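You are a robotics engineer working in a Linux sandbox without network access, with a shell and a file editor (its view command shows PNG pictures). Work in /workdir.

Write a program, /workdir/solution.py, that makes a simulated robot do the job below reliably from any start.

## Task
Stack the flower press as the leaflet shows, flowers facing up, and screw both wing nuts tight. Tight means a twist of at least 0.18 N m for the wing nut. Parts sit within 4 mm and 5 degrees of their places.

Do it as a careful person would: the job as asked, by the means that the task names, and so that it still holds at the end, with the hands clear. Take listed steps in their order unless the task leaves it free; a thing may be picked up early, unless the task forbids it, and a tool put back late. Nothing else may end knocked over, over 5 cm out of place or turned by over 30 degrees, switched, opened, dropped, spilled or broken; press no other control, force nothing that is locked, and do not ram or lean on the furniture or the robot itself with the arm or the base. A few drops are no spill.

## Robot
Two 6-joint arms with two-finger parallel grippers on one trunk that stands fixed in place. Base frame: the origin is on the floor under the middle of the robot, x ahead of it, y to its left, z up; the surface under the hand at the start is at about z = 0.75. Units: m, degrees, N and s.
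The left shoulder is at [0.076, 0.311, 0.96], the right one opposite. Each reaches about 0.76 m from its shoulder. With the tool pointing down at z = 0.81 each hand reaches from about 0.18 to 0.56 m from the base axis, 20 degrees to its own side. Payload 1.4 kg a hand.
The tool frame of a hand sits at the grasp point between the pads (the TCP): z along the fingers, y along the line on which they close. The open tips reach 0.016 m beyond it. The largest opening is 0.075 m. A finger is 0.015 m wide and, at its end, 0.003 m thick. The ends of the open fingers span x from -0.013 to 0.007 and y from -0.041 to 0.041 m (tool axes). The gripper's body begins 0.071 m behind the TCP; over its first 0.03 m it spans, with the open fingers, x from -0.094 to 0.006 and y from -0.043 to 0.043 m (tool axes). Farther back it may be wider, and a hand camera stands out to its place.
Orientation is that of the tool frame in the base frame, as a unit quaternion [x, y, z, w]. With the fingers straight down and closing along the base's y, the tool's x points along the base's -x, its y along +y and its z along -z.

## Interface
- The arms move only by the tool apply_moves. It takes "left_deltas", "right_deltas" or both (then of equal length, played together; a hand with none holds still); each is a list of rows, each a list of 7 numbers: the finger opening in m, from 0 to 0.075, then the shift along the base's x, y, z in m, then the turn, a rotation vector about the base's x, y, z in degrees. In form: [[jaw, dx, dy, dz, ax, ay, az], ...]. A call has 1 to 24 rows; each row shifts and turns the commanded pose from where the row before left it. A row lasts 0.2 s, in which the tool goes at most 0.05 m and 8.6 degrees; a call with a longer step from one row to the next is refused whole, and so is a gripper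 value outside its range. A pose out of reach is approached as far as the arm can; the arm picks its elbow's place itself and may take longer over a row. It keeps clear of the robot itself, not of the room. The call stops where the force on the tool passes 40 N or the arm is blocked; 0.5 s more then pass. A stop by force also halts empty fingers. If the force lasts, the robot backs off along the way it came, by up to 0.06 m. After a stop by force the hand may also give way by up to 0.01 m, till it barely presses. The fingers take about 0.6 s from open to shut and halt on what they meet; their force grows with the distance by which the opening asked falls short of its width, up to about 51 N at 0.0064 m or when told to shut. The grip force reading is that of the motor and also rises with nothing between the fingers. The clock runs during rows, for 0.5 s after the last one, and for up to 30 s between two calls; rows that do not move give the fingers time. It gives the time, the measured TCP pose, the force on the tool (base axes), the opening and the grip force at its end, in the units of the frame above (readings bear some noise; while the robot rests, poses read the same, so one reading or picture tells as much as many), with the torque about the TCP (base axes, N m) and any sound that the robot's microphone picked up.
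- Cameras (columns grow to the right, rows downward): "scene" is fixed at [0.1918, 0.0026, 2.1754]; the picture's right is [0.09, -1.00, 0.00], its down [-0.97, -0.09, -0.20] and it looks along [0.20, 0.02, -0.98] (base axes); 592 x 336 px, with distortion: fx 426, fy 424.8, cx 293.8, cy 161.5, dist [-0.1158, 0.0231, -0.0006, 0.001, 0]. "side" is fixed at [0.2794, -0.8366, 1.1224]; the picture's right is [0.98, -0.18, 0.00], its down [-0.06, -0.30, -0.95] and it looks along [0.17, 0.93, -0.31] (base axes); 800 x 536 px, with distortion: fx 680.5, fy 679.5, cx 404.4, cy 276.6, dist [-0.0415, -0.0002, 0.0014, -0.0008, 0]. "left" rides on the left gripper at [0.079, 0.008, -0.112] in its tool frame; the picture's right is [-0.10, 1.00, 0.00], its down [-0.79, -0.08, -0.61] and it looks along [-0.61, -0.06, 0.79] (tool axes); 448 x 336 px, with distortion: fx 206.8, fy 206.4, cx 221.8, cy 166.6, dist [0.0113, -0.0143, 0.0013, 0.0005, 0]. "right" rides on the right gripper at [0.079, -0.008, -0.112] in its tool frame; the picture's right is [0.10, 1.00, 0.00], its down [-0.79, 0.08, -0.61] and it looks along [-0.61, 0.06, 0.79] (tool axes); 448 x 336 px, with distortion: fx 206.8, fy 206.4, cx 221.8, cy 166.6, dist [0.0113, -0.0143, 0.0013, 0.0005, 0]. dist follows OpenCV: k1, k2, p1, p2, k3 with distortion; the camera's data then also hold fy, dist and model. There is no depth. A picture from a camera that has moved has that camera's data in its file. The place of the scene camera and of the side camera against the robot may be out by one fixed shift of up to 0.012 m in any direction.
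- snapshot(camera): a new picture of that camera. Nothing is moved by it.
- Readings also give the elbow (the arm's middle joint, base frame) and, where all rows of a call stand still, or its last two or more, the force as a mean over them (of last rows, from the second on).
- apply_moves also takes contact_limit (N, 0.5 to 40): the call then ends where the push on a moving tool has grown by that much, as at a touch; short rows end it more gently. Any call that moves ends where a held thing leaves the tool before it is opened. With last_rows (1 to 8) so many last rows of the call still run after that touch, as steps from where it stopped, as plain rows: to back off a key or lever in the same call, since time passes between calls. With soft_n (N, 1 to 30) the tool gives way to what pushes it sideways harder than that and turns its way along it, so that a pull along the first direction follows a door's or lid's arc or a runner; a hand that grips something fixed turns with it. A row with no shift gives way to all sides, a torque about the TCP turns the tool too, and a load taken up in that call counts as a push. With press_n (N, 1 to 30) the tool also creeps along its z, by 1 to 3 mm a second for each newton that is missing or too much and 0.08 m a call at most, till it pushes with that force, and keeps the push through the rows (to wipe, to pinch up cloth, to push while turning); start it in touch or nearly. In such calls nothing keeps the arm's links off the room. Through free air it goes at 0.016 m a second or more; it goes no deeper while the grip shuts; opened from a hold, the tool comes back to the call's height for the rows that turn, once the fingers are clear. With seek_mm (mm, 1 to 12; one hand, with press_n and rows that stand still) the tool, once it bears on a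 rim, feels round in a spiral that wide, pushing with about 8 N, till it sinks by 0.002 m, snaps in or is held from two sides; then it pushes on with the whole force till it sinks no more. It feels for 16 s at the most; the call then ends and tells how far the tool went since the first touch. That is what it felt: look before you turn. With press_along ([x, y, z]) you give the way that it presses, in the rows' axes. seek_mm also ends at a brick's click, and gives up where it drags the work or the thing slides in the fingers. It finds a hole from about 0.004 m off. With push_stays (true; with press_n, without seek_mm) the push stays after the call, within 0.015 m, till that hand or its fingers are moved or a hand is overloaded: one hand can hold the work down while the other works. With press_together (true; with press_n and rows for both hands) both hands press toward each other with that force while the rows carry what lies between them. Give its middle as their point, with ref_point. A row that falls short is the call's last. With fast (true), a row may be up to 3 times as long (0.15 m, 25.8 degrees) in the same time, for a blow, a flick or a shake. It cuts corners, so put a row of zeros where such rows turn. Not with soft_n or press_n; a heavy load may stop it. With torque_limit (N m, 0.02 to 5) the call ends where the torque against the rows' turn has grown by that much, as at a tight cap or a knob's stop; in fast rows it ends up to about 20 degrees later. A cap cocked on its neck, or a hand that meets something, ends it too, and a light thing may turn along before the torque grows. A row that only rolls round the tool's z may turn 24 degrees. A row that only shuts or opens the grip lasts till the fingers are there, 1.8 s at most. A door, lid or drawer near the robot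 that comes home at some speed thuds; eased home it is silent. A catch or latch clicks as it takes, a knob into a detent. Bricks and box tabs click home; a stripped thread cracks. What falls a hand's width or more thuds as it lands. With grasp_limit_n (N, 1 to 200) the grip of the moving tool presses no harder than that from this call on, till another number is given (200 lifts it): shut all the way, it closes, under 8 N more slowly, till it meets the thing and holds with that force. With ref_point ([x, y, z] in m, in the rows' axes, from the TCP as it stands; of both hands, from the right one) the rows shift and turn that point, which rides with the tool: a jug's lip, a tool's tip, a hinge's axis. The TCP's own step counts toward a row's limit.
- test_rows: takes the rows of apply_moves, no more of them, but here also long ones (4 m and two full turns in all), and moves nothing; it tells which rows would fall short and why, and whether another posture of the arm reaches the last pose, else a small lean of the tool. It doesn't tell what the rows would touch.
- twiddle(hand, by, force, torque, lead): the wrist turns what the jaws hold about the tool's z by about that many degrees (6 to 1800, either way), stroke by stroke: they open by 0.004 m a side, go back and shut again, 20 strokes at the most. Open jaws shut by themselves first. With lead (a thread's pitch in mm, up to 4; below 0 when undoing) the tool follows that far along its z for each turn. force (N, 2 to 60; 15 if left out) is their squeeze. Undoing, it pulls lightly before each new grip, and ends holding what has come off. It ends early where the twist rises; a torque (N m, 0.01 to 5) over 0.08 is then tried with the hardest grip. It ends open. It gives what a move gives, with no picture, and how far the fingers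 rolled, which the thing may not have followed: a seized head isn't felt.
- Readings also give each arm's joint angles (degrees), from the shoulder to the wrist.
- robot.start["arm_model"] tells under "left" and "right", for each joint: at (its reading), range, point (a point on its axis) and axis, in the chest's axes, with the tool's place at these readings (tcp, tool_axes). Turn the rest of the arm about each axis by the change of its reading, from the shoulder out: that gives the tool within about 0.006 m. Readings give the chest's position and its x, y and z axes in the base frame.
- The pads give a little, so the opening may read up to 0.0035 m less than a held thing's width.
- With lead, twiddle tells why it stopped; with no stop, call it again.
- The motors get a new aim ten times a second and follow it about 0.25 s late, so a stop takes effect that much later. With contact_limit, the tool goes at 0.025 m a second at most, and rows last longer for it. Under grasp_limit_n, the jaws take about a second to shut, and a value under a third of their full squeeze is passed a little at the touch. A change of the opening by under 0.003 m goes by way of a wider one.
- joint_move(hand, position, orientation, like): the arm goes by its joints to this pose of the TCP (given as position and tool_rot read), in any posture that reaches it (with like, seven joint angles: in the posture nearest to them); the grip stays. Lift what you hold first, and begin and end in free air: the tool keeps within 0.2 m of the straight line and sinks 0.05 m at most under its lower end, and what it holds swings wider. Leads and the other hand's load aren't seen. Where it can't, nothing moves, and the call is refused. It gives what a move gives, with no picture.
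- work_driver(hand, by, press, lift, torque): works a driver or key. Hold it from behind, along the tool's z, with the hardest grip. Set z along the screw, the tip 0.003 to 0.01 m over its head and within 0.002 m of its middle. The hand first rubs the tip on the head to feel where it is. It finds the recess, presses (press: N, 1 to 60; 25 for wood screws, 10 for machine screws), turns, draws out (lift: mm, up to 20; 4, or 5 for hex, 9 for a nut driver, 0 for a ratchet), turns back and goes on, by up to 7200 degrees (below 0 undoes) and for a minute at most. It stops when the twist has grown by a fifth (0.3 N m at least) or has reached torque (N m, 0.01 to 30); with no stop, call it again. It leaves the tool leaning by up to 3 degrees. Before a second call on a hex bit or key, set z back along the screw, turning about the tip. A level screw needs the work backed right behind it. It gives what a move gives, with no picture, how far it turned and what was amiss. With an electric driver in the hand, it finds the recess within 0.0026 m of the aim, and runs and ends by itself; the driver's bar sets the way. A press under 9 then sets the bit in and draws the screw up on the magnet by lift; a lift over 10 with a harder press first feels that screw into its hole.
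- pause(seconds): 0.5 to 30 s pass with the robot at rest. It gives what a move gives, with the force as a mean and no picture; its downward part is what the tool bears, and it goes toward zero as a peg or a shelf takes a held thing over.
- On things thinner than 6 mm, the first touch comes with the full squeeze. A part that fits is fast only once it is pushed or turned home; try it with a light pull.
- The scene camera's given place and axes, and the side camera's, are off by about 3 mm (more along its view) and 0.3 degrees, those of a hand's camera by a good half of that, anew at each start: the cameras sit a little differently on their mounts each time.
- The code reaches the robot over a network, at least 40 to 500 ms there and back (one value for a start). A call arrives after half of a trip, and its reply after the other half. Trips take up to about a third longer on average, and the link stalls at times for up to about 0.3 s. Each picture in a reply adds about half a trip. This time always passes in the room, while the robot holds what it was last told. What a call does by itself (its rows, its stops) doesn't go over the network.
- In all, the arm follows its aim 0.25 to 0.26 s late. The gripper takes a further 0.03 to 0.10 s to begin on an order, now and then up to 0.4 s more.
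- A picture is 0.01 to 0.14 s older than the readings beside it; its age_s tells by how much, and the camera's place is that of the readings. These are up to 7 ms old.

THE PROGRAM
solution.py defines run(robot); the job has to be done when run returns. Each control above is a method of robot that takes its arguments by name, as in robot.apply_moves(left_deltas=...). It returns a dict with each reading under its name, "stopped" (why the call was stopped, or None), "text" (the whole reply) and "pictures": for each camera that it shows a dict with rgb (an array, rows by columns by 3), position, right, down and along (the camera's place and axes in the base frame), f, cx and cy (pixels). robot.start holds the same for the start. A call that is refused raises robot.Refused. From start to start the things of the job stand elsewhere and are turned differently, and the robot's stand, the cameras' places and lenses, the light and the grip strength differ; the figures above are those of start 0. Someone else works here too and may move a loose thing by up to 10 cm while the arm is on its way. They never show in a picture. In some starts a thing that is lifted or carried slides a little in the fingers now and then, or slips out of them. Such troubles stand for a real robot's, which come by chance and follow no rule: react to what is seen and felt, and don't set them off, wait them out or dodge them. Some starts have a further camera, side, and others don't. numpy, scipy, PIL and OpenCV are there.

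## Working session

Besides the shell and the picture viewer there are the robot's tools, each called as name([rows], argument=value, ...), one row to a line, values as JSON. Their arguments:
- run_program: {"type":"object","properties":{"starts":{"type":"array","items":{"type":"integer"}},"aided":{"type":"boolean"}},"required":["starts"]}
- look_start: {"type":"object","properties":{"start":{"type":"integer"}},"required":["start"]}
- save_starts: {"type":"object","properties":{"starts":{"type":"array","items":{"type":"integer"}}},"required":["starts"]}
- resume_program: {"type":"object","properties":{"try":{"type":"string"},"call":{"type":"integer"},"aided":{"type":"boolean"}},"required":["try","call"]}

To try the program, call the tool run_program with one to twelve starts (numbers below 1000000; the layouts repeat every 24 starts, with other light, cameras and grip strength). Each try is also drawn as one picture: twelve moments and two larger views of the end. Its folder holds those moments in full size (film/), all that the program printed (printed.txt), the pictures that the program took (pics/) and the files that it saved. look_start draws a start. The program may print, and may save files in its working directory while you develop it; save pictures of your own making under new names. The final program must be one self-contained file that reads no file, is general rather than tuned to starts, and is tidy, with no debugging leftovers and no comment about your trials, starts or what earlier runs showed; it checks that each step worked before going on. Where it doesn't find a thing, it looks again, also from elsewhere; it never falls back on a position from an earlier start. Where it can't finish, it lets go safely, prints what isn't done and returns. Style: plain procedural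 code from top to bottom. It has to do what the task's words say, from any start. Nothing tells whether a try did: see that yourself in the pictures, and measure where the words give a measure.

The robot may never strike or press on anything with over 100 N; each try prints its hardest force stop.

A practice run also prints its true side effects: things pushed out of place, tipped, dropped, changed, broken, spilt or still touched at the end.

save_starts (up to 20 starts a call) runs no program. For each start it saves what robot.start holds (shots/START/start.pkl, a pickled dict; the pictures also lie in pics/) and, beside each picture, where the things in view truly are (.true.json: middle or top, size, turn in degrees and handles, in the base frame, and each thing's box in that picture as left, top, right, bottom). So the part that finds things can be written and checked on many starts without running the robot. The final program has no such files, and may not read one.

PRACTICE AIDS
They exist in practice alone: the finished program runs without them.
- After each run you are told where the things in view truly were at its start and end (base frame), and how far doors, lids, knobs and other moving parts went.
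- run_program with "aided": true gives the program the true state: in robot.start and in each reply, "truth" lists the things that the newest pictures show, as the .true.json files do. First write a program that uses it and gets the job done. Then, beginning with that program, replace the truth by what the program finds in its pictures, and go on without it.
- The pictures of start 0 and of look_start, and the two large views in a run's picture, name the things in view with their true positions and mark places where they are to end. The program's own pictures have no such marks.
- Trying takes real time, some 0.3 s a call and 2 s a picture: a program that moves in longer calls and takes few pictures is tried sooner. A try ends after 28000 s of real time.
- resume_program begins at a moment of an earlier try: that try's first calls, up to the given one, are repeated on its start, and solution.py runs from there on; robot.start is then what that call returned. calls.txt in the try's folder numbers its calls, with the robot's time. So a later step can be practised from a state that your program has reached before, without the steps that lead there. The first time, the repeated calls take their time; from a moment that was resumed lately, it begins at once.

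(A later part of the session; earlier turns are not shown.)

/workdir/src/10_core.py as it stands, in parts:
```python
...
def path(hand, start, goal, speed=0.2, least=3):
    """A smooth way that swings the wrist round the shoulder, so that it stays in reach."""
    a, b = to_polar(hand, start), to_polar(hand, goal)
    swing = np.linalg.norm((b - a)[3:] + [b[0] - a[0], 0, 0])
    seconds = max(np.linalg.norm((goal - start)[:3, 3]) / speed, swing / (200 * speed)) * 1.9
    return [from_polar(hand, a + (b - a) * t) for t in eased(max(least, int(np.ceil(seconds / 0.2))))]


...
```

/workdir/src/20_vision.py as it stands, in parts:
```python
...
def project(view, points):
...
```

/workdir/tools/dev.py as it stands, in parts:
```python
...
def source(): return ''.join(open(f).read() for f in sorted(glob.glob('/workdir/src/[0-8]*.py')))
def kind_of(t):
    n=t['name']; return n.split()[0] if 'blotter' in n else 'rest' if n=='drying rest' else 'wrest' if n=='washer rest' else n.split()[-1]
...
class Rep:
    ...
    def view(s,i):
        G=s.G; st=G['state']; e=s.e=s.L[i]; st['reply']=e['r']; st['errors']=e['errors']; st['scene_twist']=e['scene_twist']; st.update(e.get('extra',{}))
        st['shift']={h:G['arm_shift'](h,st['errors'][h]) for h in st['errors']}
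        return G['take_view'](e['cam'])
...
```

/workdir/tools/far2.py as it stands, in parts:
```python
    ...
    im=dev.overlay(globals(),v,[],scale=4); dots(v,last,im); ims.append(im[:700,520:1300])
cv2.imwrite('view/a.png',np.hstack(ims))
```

run_program(starts=[1,4,5,6,7,8,9,10,12,15], aided=true)

```text
start 1: the program ran to its end; ended at 202 s after 75 calls; force stops 0; side effects: none; picture: runs/021_start1/film.png
truly, at the start (base frame, m): press base middle [0.554, 0.125, 0.778], turned -83.0 degrees; corrugated spacer middle [0.424, 0.374, 0.763], turned -79.0 degrees; pink flower blotter middle [0.447, -0.159, 0.763], turned -80.0 degrees; corrugated spacer middle [0.509, 0.39, 0.763], turned -79.0 degrees; yellow flower blotter middle [0.618, -0.127, 0.763], turned -80.0 degrees; corrugated spacer middle [0.595, 0.407, 0.763], turned -79.0 degrees; blue flower blotter middle [0.361, -0.175, 0.763], turned -80.0 degrees; corrugated spacer middle [0.68, 0.423, 0.763], turned -79.0 degrees; press board middle [0.351, -0.128, 0.77], turned 94.0 degrees; washer middle [0.456, 0.124, 0.764], turned -89.0 degrees; washer middle [0.456, 0.072, 0.764], turned -89.0 degrees; wing nut middle [0.336, 0.244, 0.758], turned -109.0 degrees; wing nut middle [0.641, 0.119, 0.758], turned 41.0 degrees; washer rest middle [0.456, 0.098, 0.756], turned -89.0 degrees; drying rest middle [0.49, -0.151, 0.756], turned -80.0 degrees; drying rest middle [0.552, 0.399, 0.756], turned -79.0 degrees
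truly, at the end (base frame, m): press base middle [0.554, 0.125, 0.778], turned -83.0 degrees; corrugated spacer middle [0.424, 0.374, 0.763], turned -79.0 degrees; pink flower blotter middle [0.447, -0.159, 0.763], turned -80.0 degrees; corrugated spacer middle [0.509, 0.39, 0.763], turned -79.0 degrees; yellow flower blotter middle [0.618, -0.127, 0.763], turned -80.0 degrees; corrugated spacer middle [0.595, 0.407, 0.763], turned -79.0 degrees; blue flower blotter middle [0.361, -0.175, 0.763], turned -80.0 degrees; corrugated spacer middle [0.68, 0.423, 0.763], turned -79.0 degrees; press board middle [0.351, -0.128, 0.77], turned 94.0 degrees; washer middle [0.456, 0.124, 0.764], turned -89.0 degrees; washer middle [0.456, 0.072, 0.764], turned -89.0 degrees; wing nut middle [0.336, 0.244, 0.758], turned -109.0 degrees; wing nut middle [0.641, 0.119, 0.758], turned 41.0 degrees; washer rest middle [0.456, 0.098, 0.756], turned -89.0 degrees; drying rest middle [0.49, -0.151, 0.756], turned -80.0 degrees; drying rest middle [0.552, 0.399, 0.756], turned -79.0 degrees
8 parts
[52 154s] checkpoint cal

start 4: the program ran to its end; ended at 207 s after 78 calls; force stops 0; side effects: none; picture: runs/021_start4/film.png
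truly, at the start (base frame, m): press base middle [0.57, 0.068, 0.778], turned 3.0 degrees; corrugated spacer middle [0.357, 0.232, 0.763], turned -87.0 degrees; pink flower blotter middle [0.532, -0.252, 0.763], turned -92.0 degrees; corrugated spacer middle [0.443, 0.237, 0.763], turned -87.0 degrees; yellow flower blotter middle [0.706, -0.259, 0.763], turned -92.0 degrees; corrugated spacer middle [0.53, 0.242, 0.763], turned -87.0 degrees; blue flower blotter middle [0.445, -0.248, 0.763], turned -93.0 degrees; corrugated spacer middle [0.617, 0.247, 0.763], turned -87.0 degrees; press board middle [0.512, -0.25, 0.77], turned -119.0 degrees; washer middle [0.423, 0.014, 0.764], turned -92.0 degrees; washer middle [0.42, -0.038, 0.764], turned -92.0 degrees; wing nut middle [0.597, -0.048, 0.758], turned 134.0 degrees; wing nut middle [0.348, 0.024, 0.758], turned 117.0 degrees; washer rest middle [0.422, -0.012, 0.756], turned -92.0 degrees; drying rest middle [0.487, 0.24, 0.756], turned -87.0 degrees; drying rest middle [0.576, -0.253, 0.756], turned -92.0 degrees
truly, at the end (base frame, m): press base middle [0.57, 0.068, 0.778], turned 3.0 degrees; corrugated spacer middle [0.357, 0.232, 0.763], turned -87.0 degrees; pink flower blotter middle [0.532, -0.252, 0.763], turned -92.0 degrees; corrugated spacer middle [0.443, 0.237, 0.763], turned -87.0 degrees; yellow flower blotter middle [0.706, -0.259, 0.763], turned -92.0 degrees; corrugated spacer middle [0.53, 0.242, 0.763], turned -87.0 degrees; blue flower blotter middle [0.445, -0.248, 0.763], turned -93.0 degrees; corrugated spacer middle [0.617, 0.247, 0.763], turned -87.0 degrees; press board middle [0.512, -0.25, 0.77], turned -119.0 degrees; washer middle [0.423, 0.014, 0.764], turned -92.0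 degrees; washer middle [0.421, -0.039, 0.764], turned -93.0 degrees; wing nut middle [0.597, -0.048, 0.758], turned 134.0 degrees; wing nut middle [0.425, 0.085, 0.758], turned 126.0 degrees; washer rest middle [0.422, -0.012, 0.756], turned -92.0 degrees; drying rest middle [0.487, 0.24, 0.756], turned -87.0 degrees; drying rest middle [0.576, -0.253, 0.756], turned -92.0 degrees
8 parts
[52 152s] checkpoint cal

start 5: the program ran to its end; ended at 216 s after 84 calls; force stops 0; side effects: none; picture: runs/021_start5/film.png
truly, at the start (base frame, m): press base middle [0.541, 0.031, 0.778], turned 137.0 degrees; corrugated spacer middle [0.372, 0.266, 0.763], turned -77.0 degrees; pink flower blotter middle [0.459, -0.263, 0.763], turned -90.0 degrees; corrugated spacer middle [0.457, 0.286, 0.763], turned -77.0 degrees; yellow flower blotter middle [0.633, -0.263, 0.763], turned -90.0 degrees; corrugated spacer middle [0.542, 0.305, 0.763], turned -77.0 degrees; blue flower blotter middle [0.372, -0.263, 0.763], turned -90.0 degrees; corrugated spacer middle [0.626, 0.325, 0.763], turned -77.0 degrees; press board middle [0.557, -0.197, 0.77], turned 12.0 degrees; washer middle [0.353, -0.002, 0.764], turned -78.0 degrees; washer middle [0.364, -0.053, 0.764], turned -78.0 degrees; wing nut middle [0.5, -0.113, 0.758], turned -109.0 degrees; wing nut middle [0.526, -0.389, 0.758], turned -132.0 degrees; drying rest middle [0.503, -0.263, 0.756], turned -90.0 degrees; washer rest middle [0.358, -0.027, 0.756], turned -78.0 degrees; drying rest middle [0.499, 0.296, 0.756], turned -77.0 degrees
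truly, at the end (base frame, m): press base middle [0.541, 0.031, 0.778], turned 137.0 degrees; corrugated spacer middle [0.372, 0.266, 0.763], turned -77.0 degrees; pink flower blotter middle [0.459, -0.263, 0.763], turned -90.0 degrees; corrugated spacer middle [0.457, 0.286, 0.763], turned -77.0 degrees; yellow flower blotter middle [0.633, -0.263, 0.763], turned -90.0 degrees; corrugated spacer middle [0.542, 0.305, 0.763], turned -77.0 degrees; blue flower blotter middle [0.372, -0.263, 0.763], turned -90.0 degrees; corrugated spacer middle [0.626, 0.325, 0.763], turned -77.0 degrees; press board middle [0.557, -0.197, 0.77], turned 12.0 degrees; washer middle [0.353, -0.002, 0.764], turned -78.0 degrees; washer middle [0.364, -0.053, 0.764], turned -78.0 degrees; wing nut middle [0.5, -0.113, 0.758], turned -109.0 degrees; wing nut middle [0.526, -0.389, 0.758], turned -132.0 degrees; washer rest middle [0.358, -0.027, 0.756], turned -78.0 degrees; drying rest middle [0.503, -0.263, 0.756], turned -90.0 degrees; drying rest middle [0.499, 0.296, 0.756], turned -77.0 degrees
8 parts
[52 150s] checkpoint cal

start 6: the program ran to its end; ended at 225 s after 80 calls; force stops 0; side effects: none; picture: runs/021_start6/film.png
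truly, at the start (base frame, m): press base middle [0.489, 0.057, 0.778], turned -117.0 degrees; corrugated spacer middle [0.266, 0.34, 0.763], turned -89.0 degrees; pink flower blotter middle [0.408, -0.197, 0.763], turned -87.0 degrees; corrugated spacer middle [0.353, 0.341, 0.763], turned -89.0 degrees; yellow flower blotter middle [0.582, -0.19, 0.763], turned -87.0 degrees; corrugated spacer middle [0.44, 0.342, 0.763], turned -89.0 degrees; blue flower blotter middle [0.322, -0.201, 0.763], turned -87.0 degrees; corrugated spacer middle [0.527, 0.342, 0.763], turned -89.0 degrees; press board middle [0.437, -0.179, 0.77], turned -37.0 degrees; washer middle [0.294, 0.03, 0.764], turned -81.0 degrees; washer middle [0.302, -0.021, 0.764], turned -81.0 degrees; wing nut middle [0.625, 0.206, 0.758], turned -14.0 degrees; wing nut middle [0.356, 0.027, 0.758], turned -129.0 degrees; washer rest middle [0.298, 0.004, 0.756], turned -81.0 degrees; drying rest middle [0.452, -0.195, 0.756], turned -87.0 degrees; drying rest middle [0.397, 0.341, 0.756], turned -89.0 degrees
truly, at the end (base frame, m): press base middle [0.489, 0.057, 0.778], turned -117.0 degrees; corrugated spacer middle [0.266, 0.34, 0.763], turned -89.0 degrees; pink flower blotter middle [0.408, -0.197, 0.763], turned -87.0 degrees; corrugated spacer middle [0.353, 0.341, 0.763], turned -89.0 degrees; yellow flower blotter middle [0.582, -0.19, 0.763], turned -87.0 degrees; corrugated spacer middle [0.44, 0.342, 0.763], turned -89.0 degrees; blue flower blotter middle [0.322, -0.201, 0.763], turned -87.0 degrees; corrugated spacer middle [0.527, 0.342, 0.763], turned -89.0 degrees; press board middle [0.437, -0.179, 0.77], turned -37.0 degrees; washer middle [0.294, 0.03, 0.764], turned -81.0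 degrees; washer middle [0.302, -0.021, 0.764], turned -81.0 degrees; wing nut middle [0.625, 0.206, 0.758], turned -14.0 degrees; wing nut middle [0.356, 0.027, 0.758], turned -129.0 degrees; washer rest middle [0.298, 0.004, 0.756], turned -81.0 degrees; drying rest middle [0.452, -0.195, 0.756], turned -87.0 degrees; drying rest middle [0.397, 0.341, 0.756], turned -89.0 degrees
8 parts
[54 165s] checkpoint cal

start 7: the program ran to its end; ended at 210 s after 81 calls; force stops 0; side effects: none; picture: runs/021_start7/film.png
truly, at the start (base frame, m): press base middle [0.553, 0.0, 0.778], turned 14.0 degrees; corrugated spacer middle [0.405, 0.213, 0.763], turned -88.0 degrees; pink flower blotter middle [0.43, -0.277, 0.763], turned -87.0 degrees; corrugated spacer middle [0.492, 0.216, 0.763], turned -88.0 degrees; yellow flower blotter middle [0.605, -0.27, 0.77], turned -88.0 degrees; corrugated spacer middle [0.579, 0.219, 0.763], turned -88.0 degrees; blue flower blotter middle [0.343, -0.281, 0.763], turned -87.0 degrees; corrugated spacer middle [0.666, 0.222, 0.763], turned -88.0 degrees; press board middle [0.585, -0.356, 0.767], turned -139.0 degrees; washer middle [0.344, 0.001, 0.764], turned -106.0 degrees; washer middle [0.33, -0.05, 0.764], turned -106.0 degrees; wing nut middle [0.291, 0.075, 0.758], turned -31.0 degrees; wing nut middle [0.341, -0.128, 0.758], turned 165.0 degrees; washer rest middle [0.337, -0.024, 0.756], turned -106.0 degrees; drying rest middle [0.535, 0.218, 0.756], turned -88.0 degrees; drying rest middle [0.474, -0.275, 0.756], turned -87.0 degrees
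truly, at the end (base frame, m): press base middle [0.553, 0.0, 0.778], turned 14.0 degrees; corrugated spacer middle [0.405, 0.213, 0.763], turned -88.0 degrees; pink flower blotter middle [0.43, -0.277, 0.763], turned -87.0 degrees; corrugated spacer middle [0.492, 0.216, 0.763], turned -88.0 degrees; yellow flower blotter middle [0.605, -0.27, 0.77], turned -88.0 degrees; corrugated spacer middle [0.579, 0.219, 0.763], turned -88.0 degrees; blue flower blotter middle [0.343, -0.281, 0.763], turned -87.0 degrees; corrugated spacer middle [0.666, 0.222, 0.763], turned -88.0 degrees; press board middle [0.585, -0.356, 0.767], turned -139.0 degrees; washer middle [0.344, 0.001, 0.764], turned -106.0 degrees; washer middle [0.33, -0.05, 0.764], turned -106.0 degrees; wing nut middle [0.291, 0.075, 0.758], turned -31.0 degrees; wing nut middle [0.341, -0.128, 0.758], turned 165.0 degrees; washer rest middle [0.337, -0.024, 0.756], turned -106.0 degrees; drying rest middle [0.535, 0.218, 0.756], turned -88.0 degrees; drying rest middle [0.474, -0.275, 0.756], turned -87.0 degrees
10 parts
[52 148s] checkpoint cal

start 8: the program ran to its end; ended at 184 s after 70 calls; force stops 0; side effects: none; picture: runs/021_start8/film.png
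truly, at the start (base frame, m): press base middle [0.604, 0.035, 0.778], turned -87.0 degrees; corrugated spacer middle [0.407, 0.251, 0.763], turned -85.0 degrees; pink flower blotter middle [0.574, -0.213, 0.763], turned -83.0 degrees; corrugated spacer middle [0.494, 0.259, 0.763], turned -85.0 degrees; yellow flower blotter middle [0.747, -0.192, 0.763], turned -83.0 degrees; corrugated spacer middle [0.58, 0.267, 0.763], turned -85.0 degrees; blue flower blotter middle [0.488, -0.224, 0.763], turned -83.0 degrees; corrugated spacer middle [0.667, 0.276, 0.763], turned -85.0 degrees; press board middle [0.487, -0.209, 0.77], turned -109.0 degrees; washer middle [0.4, 0.104, 0.764], turned -71.0 degrees; washer middle [0.417, 0.055, 0.764], turned -71.0 degrees; wing nut middle [0.745, 0.022, 0.758], turned 161.0 degrees; wing nut middle [0.485, 0.014, 0.758], turned 68.0 degrees; drying rest middle [0.537, 0.263, 0.756], turned -85.0 degrees
truly, at the end (base frame, m): press base middle [0.604, 0.035, 0.778], turned -87.0 degrees; corrugated spacer middle [0.407, 0.251, 0.763], turned -85.0 degrees; pink flower blotter middle [0.574, -0.213, 0.763], turned -83.0 degrees; corrugated spacer middle [0.494, 0.259, 0.763], turned -85.0 degrees; yellow flower blotter middle [0.747, -0.192, 0.763], turned -83.0 degrees; corrugated spacer middle [0.58, 0.267, 0.763], turned -85.0 degrees; blue flower blotter middle [0.488, -0.224, 0.763], turned -83.0 degrees; corrugated spacer middle [0.667, 0.276, 0.763], turned -85.0 degrees; press board middle [0.487, -0.209, 0.77], turned -109.0 degrees; washer middle [0.4, 0.104, 0.764], turned -71.0 degrees; washer middle [0.42, 0.046, 0.761], turned -73.0 degrees; wing nut middle [0.745, 0.022, 0.758], turned 161.0 degrees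; wing nut middle [0.485, 0.014, 0.758], turned 68.0 degrees; washer rest middle [0.408, 0.08, 0.756], turned -71.0 degrees; drying rest middle [0.537, 0.263, 0.756], turned -85.0 degrees; drying rest middle [0.617, -0.208, 0.756], turned -83.0 degrees
8 parts
[52 149s] checkpoint cal

start 9: the program ran to its end; ended at 206 s after 75 calls; force stops 0; side effects: none; picture: runs/021_start9/film.png
truly, at the start (base frame, m): press base middle [0.459, -0.041, 0.778], turned -121.0 degrees; corrugated spacer middle [0.304, 0.209, 0.763], turned -88.0 degrees; pink flower blotter middle [0.417, -0.361, 0.763], turned -85.0 degrees; corrugated spacer middle [0.391, 0.211, 0.763], turned -88.0 degrees; yellow flower blotter middle [0.59, -0.346, 0.773], turned -84.0 degrees; corrugated spacer middle [0.478, 0.214, 0.763], turned -88.0 degrees; blue flower blotter middle [0.33, -0.369, 0.763], turned -85.0 degrees; corrugated spacer middle [0.564, 0.217, 0.763], turned -88.0 degrees; press board middle [0.63, -0.421, 0.766], turned -8.0 degrees; washer middle [0.31, 0.051, 0.764], turned -89.0 degrees; washer middle [0.311, -0.001, 0.764], turned -89.0 degrees; wing nut middle [0.327, -0.167, 0.758], turned 178.0 degrees; wing nut middle [0.611, 0.042, 0.758], turned -155.0 degrees; washer rest middle [0.311, 0.025, 0.756], turned -89.0 degrees; drying rest middle [0.434, 0.213, 0.756], turned -88.0 degrees; drying rest middle [0.46, -0.357, 0.756], turned -85.0 degrees
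truly, at the end (base frame, m): press base middle [0.459, -0.041, 0.778], turned -121.0 degrees; corrugated spacer middle [0.304, 0.209, 0.763], turned -88.0 degrees; pink flower blotter middle [0.417, -0.361, 0.763], turned -85.0 degrees; corrugated spacer middle [0.391, 0.211, 0.763], turned -88.0 degrees; yellow flower blotter middle [0.59, -0.346, 0.773], turned -84.0 degrees; corrugated spacer middle [0.478, 0.214, 0.763], turned -88.0 degrees; blue flower blotter middle [0.33, -0.369, 0.763], turned -85.0 degrees; corrugated spacer middle [0.564, 0.217, 0.763], turned -88.0 degrees; press board middle [0.63, -0.421, 0.766], turned -8.0 degrees; washer middle [0.31, 0.051, 0.764], turned -89.0 degrees; washer middle [0.311, -0.001, 0.764], turned -89.0 degrees; wing nut middle [0.327, -0.221, 0.758], turned 173.0 degrees; wing nut middle [0.611, 0.042, 0.758], turned -155.0 degrees; washer rest middle [0.311, 0.025, 0.756], turned -89.0 degrees; drying rest middle [0.434, 0.213, 0.756], turned -88.0 degrees; drying rest middle [0.46, -0.357, 0.756], turned -85.0 degrees
9 parts
[52 155s] checkpoint cal

start 10: the program ran to its end; ended at 216 s after 79 calls; force stops 0; side effects: none; picture: runs/021_start10/film.png
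truly, at the start (base frame, m): press base middle [0.6, 0.167, 0.778], turned -95.0 degrees; corrugated spacer middle [0.376, 0.398, 0.763], turned -87.0 degrees; pink flower blotter middle [0.461, -0.094, 0.763], turned -88.0 degrees; corrugated spacer middle [0.462, 0.403, 0.763], turned -87.0 degrees; yellow flower blotter middle [0.635, -0.087, 0.763], turned -88.0 degrees; corrugated spacer middle [0.549, 0.408, 0.763], turned -87.0 degrees; blue flower blotter middle [0.374, -0.097, 0.763], turned -88.0 degrees; corrugated spacer middle [0.636, 0.413, 0.763], turned -87.0 degrees; press board middle [0.44, -0.132, 0.77], turned 94.0 degrees; washer middle [0.38, 0.257, 0.764], turned -116.0 degrees; washer middle [0.357, 0.21, 0.764], turned -116.0 degrees; wing nut middle [0.417, 0.052, 0.758], turned 34.0 degrees; wing nut middle [0.476, 0.09, 0.758], turned 167.0 degrees; washer rest middle [0.369, 0.233, 0.756], turned -116.0 degrees; drying rest middle [0.506, 0.405, 0.756], turned -87.0 degrees; drying rest middle [0.505, -0.092, 0.756], turned -88.0 degrees
truly, at the end (base frame, m): press base middle [0.6, 0.167, 0.778], turned -95.0 degrees; corrugated spacer middle [0.376, 0.398, 0.763], turned -87.0 degrees; pink flower blotter middle [0.461, -0.094, 0.763], turned -88.0 degrees; corrugated spacer middle [0.462, 0.403, 0.763], turned -87.0 degrees; yellow flower blotter middle [0.635, -0.087, 0.763], turned -88.0 degrees; corrugated spacer middle [0.549, 0.408, 0.763], turned -87.0 degrees; blue flower blotter middle [0.374, -0.097, 0.763], turned -88.0 degrees; corrugated spacer middle [0.636, 0.413, 0.763], turned -87.0 degrees; press board middle [0.44, -0.132, 0.77], turned 94.0 degrees; washer middle [0.38, 0.257, 0.764], turned -116.0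 degrees; washer middle [0.356, 0.209, 0.764], turned -116.0 degrees; wing nut middle [0.417, 0.052, 0.758], turned 34.0 degrees; wing nut middle [0.476, 0.09, 0.758], turned 167.0 degrees; washer rest middle [0.369, 0.233, 0.756], turned -116.0 degrees; drying rest middle [0.506, 0.405, 0.756], turned -87.0 degrees; drying rest middle [0.505, -0.092, 0.756], turned -88.0 degrees
8 parts
[55 165s] checkpoint cal

start 12: the program ran to its end; ended at 221 s after 77 calls; force stops 0; side effects: none; picture: runs/021_start12/film.png
truly, at the start (base frame, m): press base middle [0.514, 0.024, 0.778], turned -126.0 degrees; corrugated spacer middle [0.38, 0.368, 0.763], turned -95.0 degrees; pink flower blotter middle [0.457, -0.244, 0.763], turned -81.0 degrees; corrugated spacer middle [0.466, 0.36, 0.763], turned -95.0 degrees; yellow flower blotter middle [0.629, -0.218, 0.763], turned -81.0 degrees; corrugated spacer middle [0.553, 0.351, 0.763], turned -95.0 degrees; blue flower blotter middle [0.371, -0.257, 0.763], turned -81.0 degrees; corrugated spacer middle [0.639, 0.343, 0.763], turned -95.0 degrees; press board middle [0.607, -0.267, 0.77], turned -7.0 degrees; washer middle [0.345, 0.034, 0.764], turned -64.0 degrees; washer middle [0.368, -0.013, 0.764], turned -64.0 degrees; wing nut middle [0.679, -0.012, 0.758], turned -81.0 degrees; wing nut middle [0.626, 0.173, 0.758], turned -134.0 degrees; washer rest middle [0.357, 0.011, 0.756], turned -64.0 degrees; drying rest middle [0.5, -0.238, 0.756], turned -81.0 degrees; drying rest middle [0.51, 0.355, 0.756], turned -95.0 degrees
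truly, at the end (base frame, m): press base middle [0.514, 0.024, 0.778], turned -126.0 degrees; corrugated spacer middle [0.38, 0.368, 0.763], turned -95.0 degrees; pink flower blotter middle [0.457, -0.244, 0.763], turned -81.0 degrees; corrugated spacer middle [0.466, 0.36, 0.763], turned -95.0 degrees; yellow flower blotter middle [0.629, -0.218, 0.763], turned -81.0 degrees; corrugated spacer middle [0.553, 0.351, 0.763], turned -95.0 degrees; blue flower blotter middle [0.371, -0.257, 0.763], turned -81.0 degrees; corrugated spacer middle [0.639, 0.343, 0.763], turned -95.0 degrees; press board middle [0.607, -0.267, 0.77], turned -7.0 degrees; washer middle [0.345, 0.034, 0.764], turned -64.0 degrees; washer middle [0.368, -0.013, 0.764], turned -64.0 degrees; wing nut middle [0.679, -0.012, 0.758], turned -81.0 degrees; wing nut middle [0.626, 0.173, 0.758], turned -134.0 degrees; washer rest middle [0.357, 0.011, 0.756], turned -64.0 degrees; drying rest middle [0.5, -0.238, 0.756], turned -81.0 degrees; drying rest middle [0.51, 0.355, 0.756], turned -95.0 degrees
9 parts
[55 173s] checkpoint cal

start 15: the program ran to its end; ended at 187 s after 74 calls; force stops 0; side effects: none; picture: runs/021_start15/film.png
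truly, at the start (base frame, m): press base middle [0.551, 0.012, 0.778], turned -7.0 degrees; corrugated spacer middle [0.392, 0.217, 0.763], turned -73.0 degrees; pink flower blotter middle [0.47, -0.358, 0.773], turned -91.0 degrees; corrugated spacer middle [0.475, 0.242, 0.763], turned -73.0 degrees; yellow flower blotter middle [0.643, -0.363, 0.773], turned -92.0 degrees; corrugated spacer middle [0.558, 0.267, 0.763], turned -73.0 degrees; blue flower blotter middle [0.383, -0.355, 0.763], turned -92.0 degrees; corrugated spacer middle [0.642, 0.292, 0.763], turned -73.0 degrees; press board middle [0.582, -0.277, 0.765], turned 11.0 degrees; washer middle [0.477, -0.132, 0.764], turned -101.0 degrees; washer middle [0.467, -0.183, 0.764], turned -101.0 degrees; wing nut middle [0.389, -0.092, 0.758], turned -6.0 degrees; wing nut middle [0.677, -0.09, 0.758], turned 37.0 degrees; drying rest middle [0.517, 0.255, 0.756], turned -73.0 degrees; washer rest middle [0.472, -0.157, 0.756], turned -101.0 degrees; drying rest middle [0.513, -0.36, 0.756], turned -92.0 degrees
truly, at the end (base frame, m): press base middle [0.551, 0.012, 0.778], turned -7.0 degrees; corrugated spacer middle [0.392, 0.217, 0.763], turned -73.0 degrees; pink flower blotter middle [0.47, -0.358, 0.773], turned -91.0 degrees; corrugated spacer middle [0.475, 0.242, 0.763], turned -73.0 degrees; yellow flower blotter middle [0.643, -0.363, 0.773], turned -92.0 degrees; corrugated spacer middle [0.558, 0.267, 0.763], turned -73.0 degrees; blue flower blotter middle [0.383, -0.355, 0.763], turned -92.0 degrees; corrugated spacer middle [0.642, 0.292, 0.763], turned -73.0 degrees; press board middle [0.582, -0.277, 0.765], turned 11.0 degrees; washer middle [0.477, -0.132, 0.764], turned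 -101.0 degrees; washer middle [0.467, -0.183, 0.764], turned -101.0 degrees; wing nut middle [0.389, -0.092, 0.758], turned -6.0 degrees; wing nut middle [0.677, -0.09, 0.758], turned 37.0 degrees; washer rest middle [0.472, -0.157, 0.756], turned -101.0 degrees; drying rest middle [0.513, -0.36, 0.756], turned -92.0 degrees; flower press leaflet middle [0.827, -0.01, 0.883], turned -91.0 degrees
9 parts
[52 146s] checkpoint cal
```

```bash
cd /workdir && cat > tools/small0.py <<'EOF'
import pickle,numpy as np,sys,cv2
sys.path.insert(0,'tools'); import dev
exec(dev.source())
rows=[]
for s in (1,4,5,6,7,8,9,10,12,15):
    R=dev.Rep(globals(),'021_start%d'%s); tiles=[]
    for i,e in enumerate(R.L):
        if e['tag']!='run': continue
        v=R.view(i); T=[t for t in e['truth'] if dev.kind_of(t) in('nut','washer')]
        if not T: continue
        t=min(T,key=lambda t:np.linalg.norm(project(v,np.array(t['centre']))-[222,100])); x,y=project(v,np.array(t['centre'])).round().astype(int)
        p=cv2.copyMakeBorder(e['pic']['rgb'][...,::-1],60,60,60,60,0)[y+27:y+93,x+27:x+93]
        if p.shape[:2]!=(66,66): continue
        p=cv2.resize(p,None,fx=2,fy=2,interpolation=cv2.INTER_CUBIC); cv2.putText(p,'%d/%d'%(s,i),(2,12),0,.4,(0,255,255)); tiles.append(p)
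    while len(tiles)<12: tiles.append(tiles[0]*0)
    rows.append(np.hstack(tiles))
cv2.imwrite('view/a.png',np.vstack(rows))
EOF
python3 tools/small0.py
```

```text
(no output)
```

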